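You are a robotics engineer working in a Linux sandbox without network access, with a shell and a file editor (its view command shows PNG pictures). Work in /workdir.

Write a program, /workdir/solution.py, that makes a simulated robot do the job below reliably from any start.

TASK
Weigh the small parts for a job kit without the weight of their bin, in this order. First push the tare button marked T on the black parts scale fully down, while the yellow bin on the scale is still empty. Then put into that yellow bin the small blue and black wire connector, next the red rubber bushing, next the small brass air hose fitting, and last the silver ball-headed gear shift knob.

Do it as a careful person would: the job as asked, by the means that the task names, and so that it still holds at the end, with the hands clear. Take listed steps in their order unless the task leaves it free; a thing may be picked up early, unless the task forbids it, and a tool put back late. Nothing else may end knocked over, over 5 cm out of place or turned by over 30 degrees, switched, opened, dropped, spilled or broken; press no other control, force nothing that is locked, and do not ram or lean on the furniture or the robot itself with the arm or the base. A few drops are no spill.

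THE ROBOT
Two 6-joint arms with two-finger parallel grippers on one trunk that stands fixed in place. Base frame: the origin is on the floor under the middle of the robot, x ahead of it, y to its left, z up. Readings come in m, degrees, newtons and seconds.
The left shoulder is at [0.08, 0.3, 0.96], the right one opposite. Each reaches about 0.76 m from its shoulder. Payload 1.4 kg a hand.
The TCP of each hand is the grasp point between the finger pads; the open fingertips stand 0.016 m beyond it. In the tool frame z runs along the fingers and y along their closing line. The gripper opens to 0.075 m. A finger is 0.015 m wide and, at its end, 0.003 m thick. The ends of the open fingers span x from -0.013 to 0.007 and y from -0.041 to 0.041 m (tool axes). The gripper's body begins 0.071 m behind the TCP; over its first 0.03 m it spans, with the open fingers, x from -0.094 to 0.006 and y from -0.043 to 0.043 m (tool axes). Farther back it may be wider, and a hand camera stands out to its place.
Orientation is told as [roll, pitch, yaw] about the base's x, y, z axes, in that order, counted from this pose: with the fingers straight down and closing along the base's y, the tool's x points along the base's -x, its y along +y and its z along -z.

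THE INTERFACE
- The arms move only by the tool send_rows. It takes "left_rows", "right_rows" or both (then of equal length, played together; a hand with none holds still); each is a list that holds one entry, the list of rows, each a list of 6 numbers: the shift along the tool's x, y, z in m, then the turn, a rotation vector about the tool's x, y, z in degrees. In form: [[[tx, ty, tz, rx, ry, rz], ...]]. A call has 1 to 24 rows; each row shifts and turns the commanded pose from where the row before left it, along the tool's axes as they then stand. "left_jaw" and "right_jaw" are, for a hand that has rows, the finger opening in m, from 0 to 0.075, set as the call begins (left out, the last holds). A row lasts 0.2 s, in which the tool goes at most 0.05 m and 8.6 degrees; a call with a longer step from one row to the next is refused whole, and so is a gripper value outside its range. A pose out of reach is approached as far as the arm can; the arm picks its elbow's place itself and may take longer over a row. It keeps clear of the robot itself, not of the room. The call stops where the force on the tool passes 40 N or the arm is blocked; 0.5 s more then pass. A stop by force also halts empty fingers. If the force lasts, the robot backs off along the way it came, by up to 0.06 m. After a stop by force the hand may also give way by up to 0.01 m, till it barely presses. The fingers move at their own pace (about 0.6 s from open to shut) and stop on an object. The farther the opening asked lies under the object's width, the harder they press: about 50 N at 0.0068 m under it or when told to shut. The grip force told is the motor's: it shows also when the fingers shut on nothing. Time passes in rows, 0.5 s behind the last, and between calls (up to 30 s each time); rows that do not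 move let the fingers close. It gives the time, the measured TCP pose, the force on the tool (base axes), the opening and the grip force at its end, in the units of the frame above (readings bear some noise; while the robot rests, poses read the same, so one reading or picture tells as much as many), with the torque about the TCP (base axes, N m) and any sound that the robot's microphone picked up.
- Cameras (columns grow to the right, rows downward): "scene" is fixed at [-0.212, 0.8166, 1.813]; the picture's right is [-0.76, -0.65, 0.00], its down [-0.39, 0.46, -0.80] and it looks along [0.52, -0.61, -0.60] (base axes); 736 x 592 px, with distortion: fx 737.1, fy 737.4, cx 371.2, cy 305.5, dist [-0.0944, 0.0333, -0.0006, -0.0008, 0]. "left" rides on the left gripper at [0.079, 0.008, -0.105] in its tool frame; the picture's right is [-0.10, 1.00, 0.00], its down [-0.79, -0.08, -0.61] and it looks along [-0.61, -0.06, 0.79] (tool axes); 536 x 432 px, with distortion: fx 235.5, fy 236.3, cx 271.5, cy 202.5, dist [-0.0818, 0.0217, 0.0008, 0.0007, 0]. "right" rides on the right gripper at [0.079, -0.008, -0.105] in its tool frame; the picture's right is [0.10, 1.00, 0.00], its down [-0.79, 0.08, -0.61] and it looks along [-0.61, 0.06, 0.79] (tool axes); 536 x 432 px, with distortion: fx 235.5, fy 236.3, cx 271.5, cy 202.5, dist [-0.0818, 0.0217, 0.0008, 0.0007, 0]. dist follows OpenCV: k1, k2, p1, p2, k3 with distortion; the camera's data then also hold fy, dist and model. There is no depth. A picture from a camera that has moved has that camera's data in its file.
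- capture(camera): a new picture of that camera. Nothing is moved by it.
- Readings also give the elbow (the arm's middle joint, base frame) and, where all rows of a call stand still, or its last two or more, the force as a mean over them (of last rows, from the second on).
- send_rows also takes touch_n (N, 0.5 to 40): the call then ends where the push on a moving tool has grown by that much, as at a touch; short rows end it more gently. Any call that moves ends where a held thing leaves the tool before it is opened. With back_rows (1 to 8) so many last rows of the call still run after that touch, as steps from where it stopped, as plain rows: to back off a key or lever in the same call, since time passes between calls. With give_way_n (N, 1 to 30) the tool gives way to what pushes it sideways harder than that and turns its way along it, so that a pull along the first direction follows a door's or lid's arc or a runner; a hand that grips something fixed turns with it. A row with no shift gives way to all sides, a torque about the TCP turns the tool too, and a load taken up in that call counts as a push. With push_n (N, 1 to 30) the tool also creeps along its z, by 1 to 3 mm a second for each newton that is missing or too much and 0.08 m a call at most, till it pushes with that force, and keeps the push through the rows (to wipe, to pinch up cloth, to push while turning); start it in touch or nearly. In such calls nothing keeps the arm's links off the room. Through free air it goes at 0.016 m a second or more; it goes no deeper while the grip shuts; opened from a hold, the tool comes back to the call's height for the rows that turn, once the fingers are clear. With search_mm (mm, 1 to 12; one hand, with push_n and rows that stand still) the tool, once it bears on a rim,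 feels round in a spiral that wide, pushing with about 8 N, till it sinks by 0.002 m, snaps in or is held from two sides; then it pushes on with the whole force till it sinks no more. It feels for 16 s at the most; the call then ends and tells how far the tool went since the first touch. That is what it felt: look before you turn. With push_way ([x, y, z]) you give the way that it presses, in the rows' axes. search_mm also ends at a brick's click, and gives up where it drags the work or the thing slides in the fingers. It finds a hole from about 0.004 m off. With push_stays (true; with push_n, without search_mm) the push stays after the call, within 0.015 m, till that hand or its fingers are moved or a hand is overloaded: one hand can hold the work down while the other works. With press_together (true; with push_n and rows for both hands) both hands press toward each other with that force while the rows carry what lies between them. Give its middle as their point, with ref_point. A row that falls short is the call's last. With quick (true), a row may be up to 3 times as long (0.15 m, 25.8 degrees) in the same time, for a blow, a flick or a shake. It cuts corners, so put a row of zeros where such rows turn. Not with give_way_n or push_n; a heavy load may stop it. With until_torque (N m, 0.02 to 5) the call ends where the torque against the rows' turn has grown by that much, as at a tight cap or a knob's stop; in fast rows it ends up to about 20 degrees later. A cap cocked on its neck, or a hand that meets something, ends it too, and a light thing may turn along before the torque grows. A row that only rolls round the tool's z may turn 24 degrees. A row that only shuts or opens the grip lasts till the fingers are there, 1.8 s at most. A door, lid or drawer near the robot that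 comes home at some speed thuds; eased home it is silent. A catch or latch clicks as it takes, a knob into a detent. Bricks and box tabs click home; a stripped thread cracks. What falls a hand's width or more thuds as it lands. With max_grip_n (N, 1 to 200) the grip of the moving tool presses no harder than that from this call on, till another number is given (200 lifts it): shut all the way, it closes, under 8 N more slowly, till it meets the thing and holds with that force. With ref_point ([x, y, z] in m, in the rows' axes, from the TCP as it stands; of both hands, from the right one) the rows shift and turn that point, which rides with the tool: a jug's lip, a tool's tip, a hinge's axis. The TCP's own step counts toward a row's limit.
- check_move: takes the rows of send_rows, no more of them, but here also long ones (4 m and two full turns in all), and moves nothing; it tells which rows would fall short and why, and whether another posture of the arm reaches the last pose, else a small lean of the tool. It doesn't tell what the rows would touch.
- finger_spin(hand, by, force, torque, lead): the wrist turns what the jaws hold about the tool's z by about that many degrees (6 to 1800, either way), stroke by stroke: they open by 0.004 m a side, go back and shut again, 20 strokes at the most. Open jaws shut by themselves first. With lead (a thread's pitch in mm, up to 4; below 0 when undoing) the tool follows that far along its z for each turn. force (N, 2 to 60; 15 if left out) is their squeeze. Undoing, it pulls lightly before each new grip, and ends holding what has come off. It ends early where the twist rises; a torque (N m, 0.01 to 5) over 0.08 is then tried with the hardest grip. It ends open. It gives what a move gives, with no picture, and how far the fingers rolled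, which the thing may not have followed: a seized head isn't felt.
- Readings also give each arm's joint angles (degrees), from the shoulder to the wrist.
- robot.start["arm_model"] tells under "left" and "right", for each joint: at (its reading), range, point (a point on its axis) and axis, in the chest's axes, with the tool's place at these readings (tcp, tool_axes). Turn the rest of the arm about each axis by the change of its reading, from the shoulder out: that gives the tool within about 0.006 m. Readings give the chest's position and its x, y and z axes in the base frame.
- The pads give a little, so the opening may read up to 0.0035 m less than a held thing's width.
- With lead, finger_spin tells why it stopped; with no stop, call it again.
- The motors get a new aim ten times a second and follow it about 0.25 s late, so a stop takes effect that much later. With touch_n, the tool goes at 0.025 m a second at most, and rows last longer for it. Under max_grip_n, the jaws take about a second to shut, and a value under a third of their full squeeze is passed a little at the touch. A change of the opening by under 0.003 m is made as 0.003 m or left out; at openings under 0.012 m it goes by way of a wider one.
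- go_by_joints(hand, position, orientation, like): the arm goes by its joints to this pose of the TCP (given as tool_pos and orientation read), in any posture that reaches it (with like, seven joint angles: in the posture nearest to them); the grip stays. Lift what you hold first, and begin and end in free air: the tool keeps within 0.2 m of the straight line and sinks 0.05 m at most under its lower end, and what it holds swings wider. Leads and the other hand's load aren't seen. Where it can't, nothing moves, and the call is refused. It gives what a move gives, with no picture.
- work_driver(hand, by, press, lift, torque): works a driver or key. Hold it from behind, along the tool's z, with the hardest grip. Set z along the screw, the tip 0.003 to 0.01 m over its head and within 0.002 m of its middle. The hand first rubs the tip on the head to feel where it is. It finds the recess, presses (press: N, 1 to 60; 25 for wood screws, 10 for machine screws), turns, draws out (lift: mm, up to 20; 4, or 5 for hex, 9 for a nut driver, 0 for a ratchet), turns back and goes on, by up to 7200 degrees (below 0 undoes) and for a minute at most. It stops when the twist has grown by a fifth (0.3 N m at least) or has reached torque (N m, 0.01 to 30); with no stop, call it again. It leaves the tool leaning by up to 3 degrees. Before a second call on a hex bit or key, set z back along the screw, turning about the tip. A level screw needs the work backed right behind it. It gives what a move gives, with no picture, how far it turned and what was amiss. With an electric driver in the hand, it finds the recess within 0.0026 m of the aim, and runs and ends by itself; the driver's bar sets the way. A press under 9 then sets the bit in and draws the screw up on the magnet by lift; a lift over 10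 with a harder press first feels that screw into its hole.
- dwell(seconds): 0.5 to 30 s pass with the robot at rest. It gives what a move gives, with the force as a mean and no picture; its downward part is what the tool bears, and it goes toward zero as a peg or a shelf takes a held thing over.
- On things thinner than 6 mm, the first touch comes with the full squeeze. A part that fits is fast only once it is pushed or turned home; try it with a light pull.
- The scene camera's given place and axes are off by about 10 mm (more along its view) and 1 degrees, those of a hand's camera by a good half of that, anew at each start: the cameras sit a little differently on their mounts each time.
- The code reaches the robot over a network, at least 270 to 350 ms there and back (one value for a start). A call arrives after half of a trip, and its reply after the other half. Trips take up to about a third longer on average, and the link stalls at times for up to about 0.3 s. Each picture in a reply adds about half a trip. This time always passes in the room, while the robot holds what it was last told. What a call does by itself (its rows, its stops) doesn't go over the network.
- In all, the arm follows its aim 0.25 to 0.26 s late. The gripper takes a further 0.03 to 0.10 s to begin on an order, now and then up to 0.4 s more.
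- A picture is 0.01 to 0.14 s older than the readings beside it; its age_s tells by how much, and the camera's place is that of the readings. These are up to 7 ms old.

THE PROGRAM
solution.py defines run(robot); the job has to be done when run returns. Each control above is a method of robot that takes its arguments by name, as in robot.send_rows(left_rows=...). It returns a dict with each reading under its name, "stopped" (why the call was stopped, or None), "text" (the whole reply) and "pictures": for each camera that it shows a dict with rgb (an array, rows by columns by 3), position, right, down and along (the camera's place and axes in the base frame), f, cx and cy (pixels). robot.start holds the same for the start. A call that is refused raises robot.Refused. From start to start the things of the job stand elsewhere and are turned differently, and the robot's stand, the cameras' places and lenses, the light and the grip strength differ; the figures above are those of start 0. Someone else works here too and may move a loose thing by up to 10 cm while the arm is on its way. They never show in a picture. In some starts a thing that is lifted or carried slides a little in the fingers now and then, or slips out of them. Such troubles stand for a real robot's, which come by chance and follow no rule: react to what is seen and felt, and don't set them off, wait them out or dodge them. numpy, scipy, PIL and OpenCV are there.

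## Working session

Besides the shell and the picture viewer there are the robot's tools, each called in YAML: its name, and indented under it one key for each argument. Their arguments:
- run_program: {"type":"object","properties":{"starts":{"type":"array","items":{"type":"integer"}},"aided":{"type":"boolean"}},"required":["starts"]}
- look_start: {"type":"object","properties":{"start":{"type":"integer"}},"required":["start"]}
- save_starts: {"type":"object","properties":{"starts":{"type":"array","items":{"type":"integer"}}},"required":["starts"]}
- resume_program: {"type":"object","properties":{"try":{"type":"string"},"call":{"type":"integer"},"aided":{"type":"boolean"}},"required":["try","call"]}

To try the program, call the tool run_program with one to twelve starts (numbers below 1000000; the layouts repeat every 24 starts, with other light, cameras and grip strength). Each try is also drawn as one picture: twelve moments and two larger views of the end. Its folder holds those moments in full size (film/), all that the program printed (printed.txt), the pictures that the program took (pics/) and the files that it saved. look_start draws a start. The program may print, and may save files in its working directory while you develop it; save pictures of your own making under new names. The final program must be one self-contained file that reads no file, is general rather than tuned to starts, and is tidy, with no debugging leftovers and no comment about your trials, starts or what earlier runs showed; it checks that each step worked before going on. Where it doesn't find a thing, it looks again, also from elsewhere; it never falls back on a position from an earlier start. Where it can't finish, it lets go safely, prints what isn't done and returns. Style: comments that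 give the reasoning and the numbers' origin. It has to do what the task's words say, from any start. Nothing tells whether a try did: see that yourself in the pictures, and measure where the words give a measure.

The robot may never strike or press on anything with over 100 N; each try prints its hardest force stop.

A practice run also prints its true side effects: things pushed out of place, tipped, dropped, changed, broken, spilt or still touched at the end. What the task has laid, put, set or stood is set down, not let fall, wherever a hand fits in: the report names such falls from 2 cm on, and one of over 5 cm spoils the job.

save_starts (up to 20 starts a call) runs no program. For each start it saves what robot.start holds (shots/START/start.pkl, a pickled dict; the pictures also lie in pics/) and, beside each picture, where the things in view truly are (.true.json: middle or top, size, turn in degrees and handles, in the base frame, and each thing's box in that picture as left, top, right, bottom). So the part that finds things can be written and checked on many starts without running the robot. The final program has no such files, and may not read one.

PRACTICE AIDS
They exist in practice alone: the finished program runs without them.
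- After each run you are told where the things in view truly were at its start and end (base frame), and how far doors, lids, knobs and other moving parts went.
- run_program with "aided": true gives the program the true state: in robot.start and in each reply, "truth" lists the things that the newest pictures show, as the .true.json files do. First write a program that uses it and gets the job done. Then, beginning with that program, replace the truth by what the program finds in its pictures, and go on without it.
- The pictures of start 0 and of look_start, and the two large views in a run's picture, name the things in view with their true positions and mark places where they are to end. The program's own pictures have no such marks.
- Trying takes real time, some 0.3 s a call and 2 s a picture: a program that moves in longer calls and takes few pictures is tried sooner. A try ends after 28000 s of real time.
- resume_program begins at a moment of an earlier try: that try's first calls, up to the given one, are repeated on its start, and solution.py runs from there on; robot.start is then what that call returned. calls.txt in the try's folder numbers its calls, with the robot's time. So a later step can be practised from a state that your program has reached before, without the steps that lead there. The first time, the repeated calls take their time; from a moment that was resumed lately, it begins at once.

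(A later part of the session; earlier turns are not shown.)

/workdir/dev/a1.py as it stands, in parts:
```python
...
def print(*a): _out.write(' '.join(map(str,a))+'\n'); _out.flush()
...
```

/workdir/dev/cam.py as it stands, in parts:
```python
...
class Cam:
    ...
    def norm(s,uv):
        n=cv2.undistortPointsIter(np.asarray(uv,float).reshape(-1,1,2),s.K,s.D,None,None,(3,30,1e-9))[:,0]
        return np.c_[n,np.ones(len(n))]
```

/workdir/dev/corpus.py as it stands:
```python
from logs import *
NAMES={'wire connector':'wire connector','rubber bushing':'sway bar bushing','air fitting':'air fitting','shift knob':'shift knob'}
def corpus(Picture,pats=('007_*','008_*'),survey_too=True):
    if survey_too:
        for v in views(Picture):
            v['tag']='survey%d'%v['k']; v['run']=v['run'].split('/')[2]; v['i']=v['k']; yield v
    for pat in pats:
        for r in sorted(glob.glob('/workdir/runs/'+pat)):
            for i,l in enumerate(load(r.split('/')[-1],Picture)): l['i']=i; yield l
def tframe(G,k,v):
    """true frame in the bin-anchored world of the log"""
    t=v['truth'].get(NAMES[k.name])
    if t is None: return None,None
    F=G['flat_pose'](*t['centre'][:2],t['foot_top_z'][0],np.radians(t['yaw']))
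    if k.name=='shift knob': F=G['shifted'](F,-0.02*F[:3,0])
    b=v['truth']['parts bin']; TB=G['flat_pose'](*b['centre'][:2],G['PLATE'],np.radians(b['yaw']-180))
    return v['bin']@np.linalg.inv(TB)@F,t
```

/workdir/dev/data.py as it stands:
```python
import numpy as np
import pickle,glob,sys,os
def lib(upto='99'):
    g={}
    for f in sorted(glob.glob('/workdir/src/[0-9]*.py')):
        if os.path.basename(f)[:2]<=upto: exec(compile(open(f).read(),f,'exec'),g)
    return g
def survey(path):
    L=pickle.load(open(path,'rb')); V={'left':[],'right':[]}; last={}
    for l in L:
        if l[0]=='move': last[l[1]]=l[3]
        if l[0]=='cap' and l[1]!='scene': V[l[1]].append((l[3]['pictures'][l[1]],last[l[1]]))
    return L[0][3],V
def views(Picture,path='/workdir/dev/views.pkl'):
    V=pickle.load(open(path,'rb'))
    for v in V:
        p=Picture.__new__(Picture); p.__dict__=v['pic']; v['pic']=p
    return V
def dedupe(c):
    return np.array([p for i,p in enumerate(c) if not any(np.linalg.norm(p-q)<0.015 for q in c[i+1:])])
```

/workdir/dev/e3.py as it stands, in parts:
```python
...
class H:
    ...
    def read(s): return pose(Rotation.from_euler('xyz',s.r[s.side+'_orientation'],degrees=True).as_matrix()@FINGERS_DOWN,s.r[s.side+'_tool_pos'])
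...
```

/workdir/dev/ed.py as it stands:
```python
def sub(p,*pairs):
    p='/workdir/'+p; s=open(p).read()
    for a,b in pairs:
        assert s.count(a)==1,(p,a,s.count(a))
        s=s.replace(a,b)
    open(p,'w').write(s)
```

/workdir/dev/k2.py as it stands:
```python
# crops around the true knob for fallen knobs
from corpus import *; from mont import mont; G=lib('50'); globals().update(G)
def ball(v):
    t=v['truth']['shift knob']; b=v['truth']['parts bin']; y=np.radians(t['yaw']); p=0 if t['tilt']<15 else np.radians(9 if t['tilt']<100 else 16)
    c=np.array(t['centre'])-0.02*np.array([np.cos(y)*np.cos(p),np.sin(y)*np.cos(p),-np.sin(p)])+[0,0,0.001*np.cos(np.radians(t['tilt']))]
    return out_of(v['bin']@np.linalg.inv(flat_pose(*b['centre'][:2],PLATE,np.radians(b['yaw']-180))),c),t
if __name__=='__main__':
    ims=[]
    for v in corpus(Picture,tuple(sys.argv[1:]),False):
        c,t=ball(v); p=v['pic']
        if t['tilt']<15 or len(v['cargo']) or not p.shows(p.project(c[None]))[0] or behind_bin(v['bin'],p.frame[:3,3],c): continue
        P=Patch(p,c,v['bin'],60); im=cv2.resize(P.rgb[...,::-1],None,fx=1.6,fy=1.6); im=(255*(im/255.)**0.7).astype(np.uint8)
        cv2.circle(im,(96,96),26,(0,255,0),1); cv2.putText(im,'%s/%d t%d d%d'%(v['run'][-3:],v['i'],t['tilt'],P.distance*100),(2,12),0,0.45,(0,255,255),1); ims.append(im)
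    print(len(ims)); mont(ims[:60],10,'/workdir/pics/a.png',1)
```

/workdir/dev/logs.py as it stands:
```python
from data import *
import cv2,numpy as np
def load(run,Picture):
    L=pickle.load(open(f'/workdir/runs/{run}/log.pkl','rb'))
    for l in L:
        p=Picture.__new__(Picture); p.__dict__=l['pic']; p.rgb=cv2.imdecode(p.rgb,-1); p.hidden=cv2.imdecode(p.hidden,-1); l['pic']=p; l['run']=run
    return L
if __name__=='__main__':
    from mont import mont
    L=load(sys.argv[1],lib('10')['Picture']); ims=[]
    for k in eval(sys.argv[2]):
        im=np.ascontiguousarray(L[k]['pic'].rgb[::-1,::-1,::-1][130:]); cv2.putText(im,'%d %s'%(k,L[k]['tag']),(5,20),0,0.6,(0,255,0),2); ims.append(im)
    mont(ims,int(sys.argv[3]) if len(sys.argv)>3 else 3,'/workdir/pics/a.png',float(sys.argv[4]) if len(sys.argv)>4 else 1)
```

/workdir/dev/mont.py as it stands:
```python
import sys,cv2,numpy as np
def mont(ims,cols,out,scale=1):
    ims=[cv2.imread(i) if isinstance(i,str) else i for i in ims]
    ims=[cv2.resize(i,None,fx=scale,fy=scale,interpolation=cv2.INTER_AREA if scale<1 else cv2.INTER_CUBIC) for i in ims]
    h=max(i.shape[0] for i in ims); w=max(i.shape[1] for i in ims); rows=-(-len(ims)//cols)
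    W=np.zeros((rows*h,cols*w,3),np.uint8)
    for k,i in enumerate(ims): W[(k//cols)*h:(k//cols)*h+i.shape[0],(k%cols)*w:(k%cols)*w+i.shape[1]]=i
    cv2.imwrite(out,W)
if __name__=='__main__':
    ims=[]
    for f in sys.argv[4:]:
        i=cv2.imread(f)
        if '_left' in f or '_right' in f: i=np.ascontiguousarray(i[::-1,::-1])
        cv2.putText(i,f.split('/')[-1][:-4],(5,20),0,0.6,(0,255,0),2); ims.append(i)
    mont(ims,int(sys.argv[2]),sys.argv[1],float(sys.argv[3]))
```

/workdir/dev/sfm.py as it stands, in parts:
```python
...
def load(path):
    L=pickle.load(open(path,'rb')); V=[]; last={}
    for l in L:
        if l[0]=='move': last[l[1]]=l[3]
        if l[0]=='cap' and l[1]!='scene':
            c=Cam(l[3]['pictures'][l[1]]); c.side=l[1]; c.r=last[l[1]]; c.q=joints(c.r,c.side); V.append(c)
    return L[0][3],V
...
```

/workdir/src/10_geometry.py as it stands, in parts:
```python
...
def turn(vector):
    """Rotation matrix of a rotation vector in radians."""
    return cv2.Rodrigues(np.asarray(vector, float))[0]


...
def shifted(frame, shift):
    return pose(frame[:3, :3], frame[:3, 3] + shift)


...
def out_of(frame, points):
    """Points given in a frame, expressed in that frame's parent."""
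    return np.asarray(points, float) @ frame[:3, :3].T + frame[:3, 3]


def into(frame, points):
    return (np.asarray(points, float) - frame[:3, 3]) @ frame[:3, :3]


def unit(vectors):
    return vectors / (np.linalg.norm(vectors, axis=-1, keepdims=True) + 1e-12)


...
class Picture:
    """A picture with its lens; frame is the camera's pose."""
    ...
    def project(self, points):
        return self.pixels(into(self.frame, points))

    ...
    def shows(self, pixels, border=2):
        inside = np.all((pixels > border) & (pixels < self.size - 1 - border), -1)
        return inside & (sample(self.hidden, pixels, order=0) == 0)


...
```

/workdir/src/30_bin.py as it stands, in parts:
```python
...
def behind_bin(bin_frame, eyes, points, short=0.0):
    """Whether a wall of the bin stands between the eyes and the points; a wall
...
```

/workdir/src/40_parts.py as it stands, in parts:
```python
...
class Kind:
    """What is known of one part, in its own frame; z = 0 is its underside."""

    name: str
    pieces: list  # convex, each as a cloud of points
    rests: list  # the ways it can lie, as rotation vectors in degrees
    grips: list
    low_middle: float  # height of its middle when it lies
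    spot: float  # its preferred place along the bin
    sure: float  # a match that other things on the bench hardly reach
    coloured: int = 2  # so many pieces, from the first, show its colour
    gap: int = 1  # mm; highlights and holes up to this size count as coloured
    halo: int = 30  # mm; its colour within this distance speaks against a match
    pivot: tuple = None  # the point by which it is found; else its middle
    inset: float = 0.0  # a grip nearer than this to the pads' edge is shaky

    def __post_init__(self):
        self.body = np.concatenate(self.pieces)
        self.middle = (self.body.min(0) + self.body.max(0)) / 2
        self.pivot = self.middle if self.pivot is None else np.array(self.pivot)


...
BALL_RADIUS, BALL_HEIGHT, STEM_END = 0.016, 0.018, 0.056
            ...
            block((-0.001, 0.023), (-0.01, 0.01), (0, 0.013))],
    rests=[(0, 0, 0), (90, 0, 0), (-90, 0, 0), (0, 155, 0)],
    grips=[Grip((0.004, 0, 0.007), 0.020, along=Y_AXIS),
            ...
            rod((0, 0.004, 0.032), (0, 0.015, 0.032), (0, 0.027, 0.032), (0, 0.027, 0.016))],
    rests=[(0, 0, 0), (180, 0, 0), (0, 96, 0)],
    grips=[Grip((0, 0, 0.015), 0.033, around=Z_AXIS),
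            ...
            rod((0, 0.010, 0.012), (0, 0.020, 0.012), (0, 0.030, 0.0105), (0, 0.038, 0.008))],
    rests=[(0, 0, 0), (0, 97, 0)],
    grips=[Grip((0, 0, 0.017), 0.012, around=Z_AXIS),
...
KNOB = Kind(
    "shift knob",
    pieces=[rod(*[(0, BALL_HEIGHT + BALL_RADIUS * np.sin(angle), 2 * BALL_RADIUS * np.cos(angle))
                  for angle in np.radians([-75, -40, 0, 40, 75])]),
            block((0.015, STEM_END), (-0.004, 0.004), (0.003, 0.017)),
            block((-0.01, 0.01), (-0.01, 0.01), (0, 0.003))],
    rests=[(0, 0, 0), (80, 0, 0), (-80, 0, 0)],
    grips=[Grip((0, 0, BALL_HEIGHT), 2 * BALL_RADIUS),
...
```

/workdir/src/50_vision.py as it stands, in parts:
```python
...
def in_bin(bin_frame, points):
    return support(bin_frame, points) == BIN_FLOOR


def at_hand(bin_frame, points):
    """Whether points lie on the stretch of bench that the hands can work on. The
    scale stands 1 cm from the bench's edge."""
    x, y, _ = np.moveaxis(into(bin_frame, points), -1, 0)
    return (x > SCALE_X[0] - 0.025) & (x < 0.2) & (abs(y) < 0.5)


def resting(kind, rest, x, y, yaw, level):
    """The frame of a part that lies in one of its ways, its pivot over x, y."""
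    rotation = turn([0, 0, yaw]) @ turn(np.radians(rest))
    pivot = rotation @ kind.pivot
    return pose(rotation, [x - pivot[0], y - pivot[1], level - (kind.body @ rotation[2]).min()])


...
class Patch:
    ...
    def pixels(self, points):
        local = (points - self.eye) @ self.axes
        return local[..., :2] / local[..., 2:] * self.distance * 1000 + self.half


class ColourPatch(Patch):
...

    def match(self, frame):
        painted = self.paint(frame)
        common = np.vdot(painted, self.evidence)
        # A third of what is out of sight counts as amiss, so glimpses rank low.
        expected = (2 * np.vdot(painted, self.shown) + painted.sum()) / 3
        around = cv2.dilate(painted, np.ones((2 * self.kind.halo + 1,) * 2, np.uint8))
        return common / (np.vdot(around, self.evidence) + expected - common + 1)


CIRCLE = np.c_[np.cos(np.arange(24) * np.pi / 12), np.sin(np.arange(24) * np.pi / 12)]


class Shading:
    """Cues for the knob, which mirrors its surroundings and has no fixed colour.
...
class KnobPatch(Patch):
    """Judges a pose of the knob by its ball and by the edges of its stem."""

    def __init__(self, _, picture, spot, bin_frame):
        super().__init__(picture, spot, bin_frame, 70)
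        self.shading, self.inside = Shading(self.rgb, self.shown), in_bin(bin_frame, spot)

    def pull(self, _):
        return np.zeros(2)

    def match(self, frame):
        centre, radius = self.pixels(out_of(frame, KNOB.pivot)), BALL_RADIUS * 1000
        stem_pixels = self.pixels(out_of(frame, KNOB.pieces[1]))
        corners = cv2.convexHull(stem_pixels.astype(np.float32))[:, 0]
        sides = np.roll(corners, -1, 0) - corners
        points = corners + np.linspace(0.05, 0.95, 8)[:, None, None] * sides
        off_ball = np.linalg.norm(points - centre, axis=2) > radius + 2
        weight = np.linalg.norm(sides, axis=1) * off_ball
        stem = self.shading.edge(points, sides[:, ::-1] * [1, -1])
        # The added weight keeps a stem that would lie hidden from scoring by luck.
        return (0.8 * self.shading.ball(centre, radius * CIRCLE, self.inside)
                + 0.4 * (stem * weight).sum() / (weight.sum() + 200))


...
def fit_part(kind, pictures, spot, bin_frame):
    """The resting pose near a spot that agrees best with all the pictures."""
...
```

View /workdir/pics/a.png

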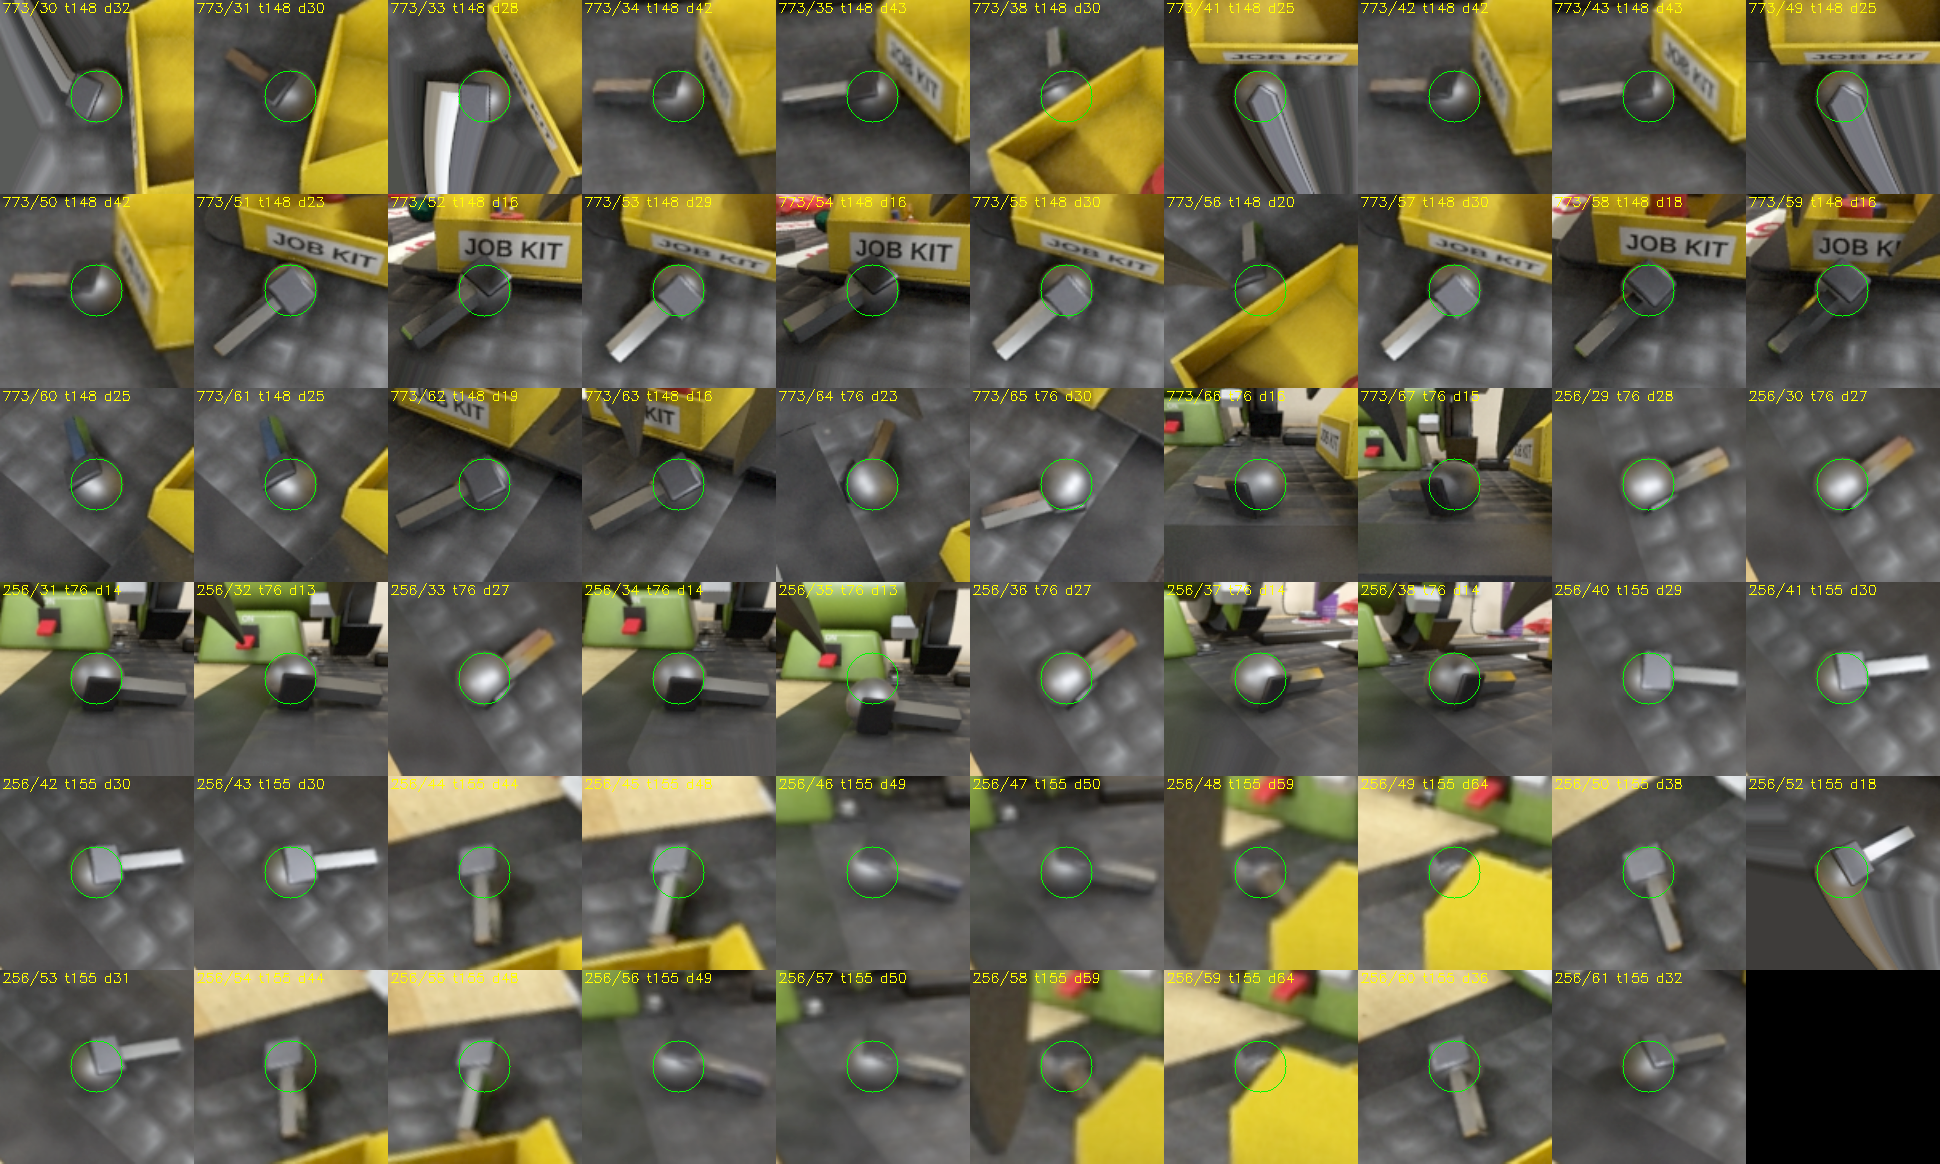

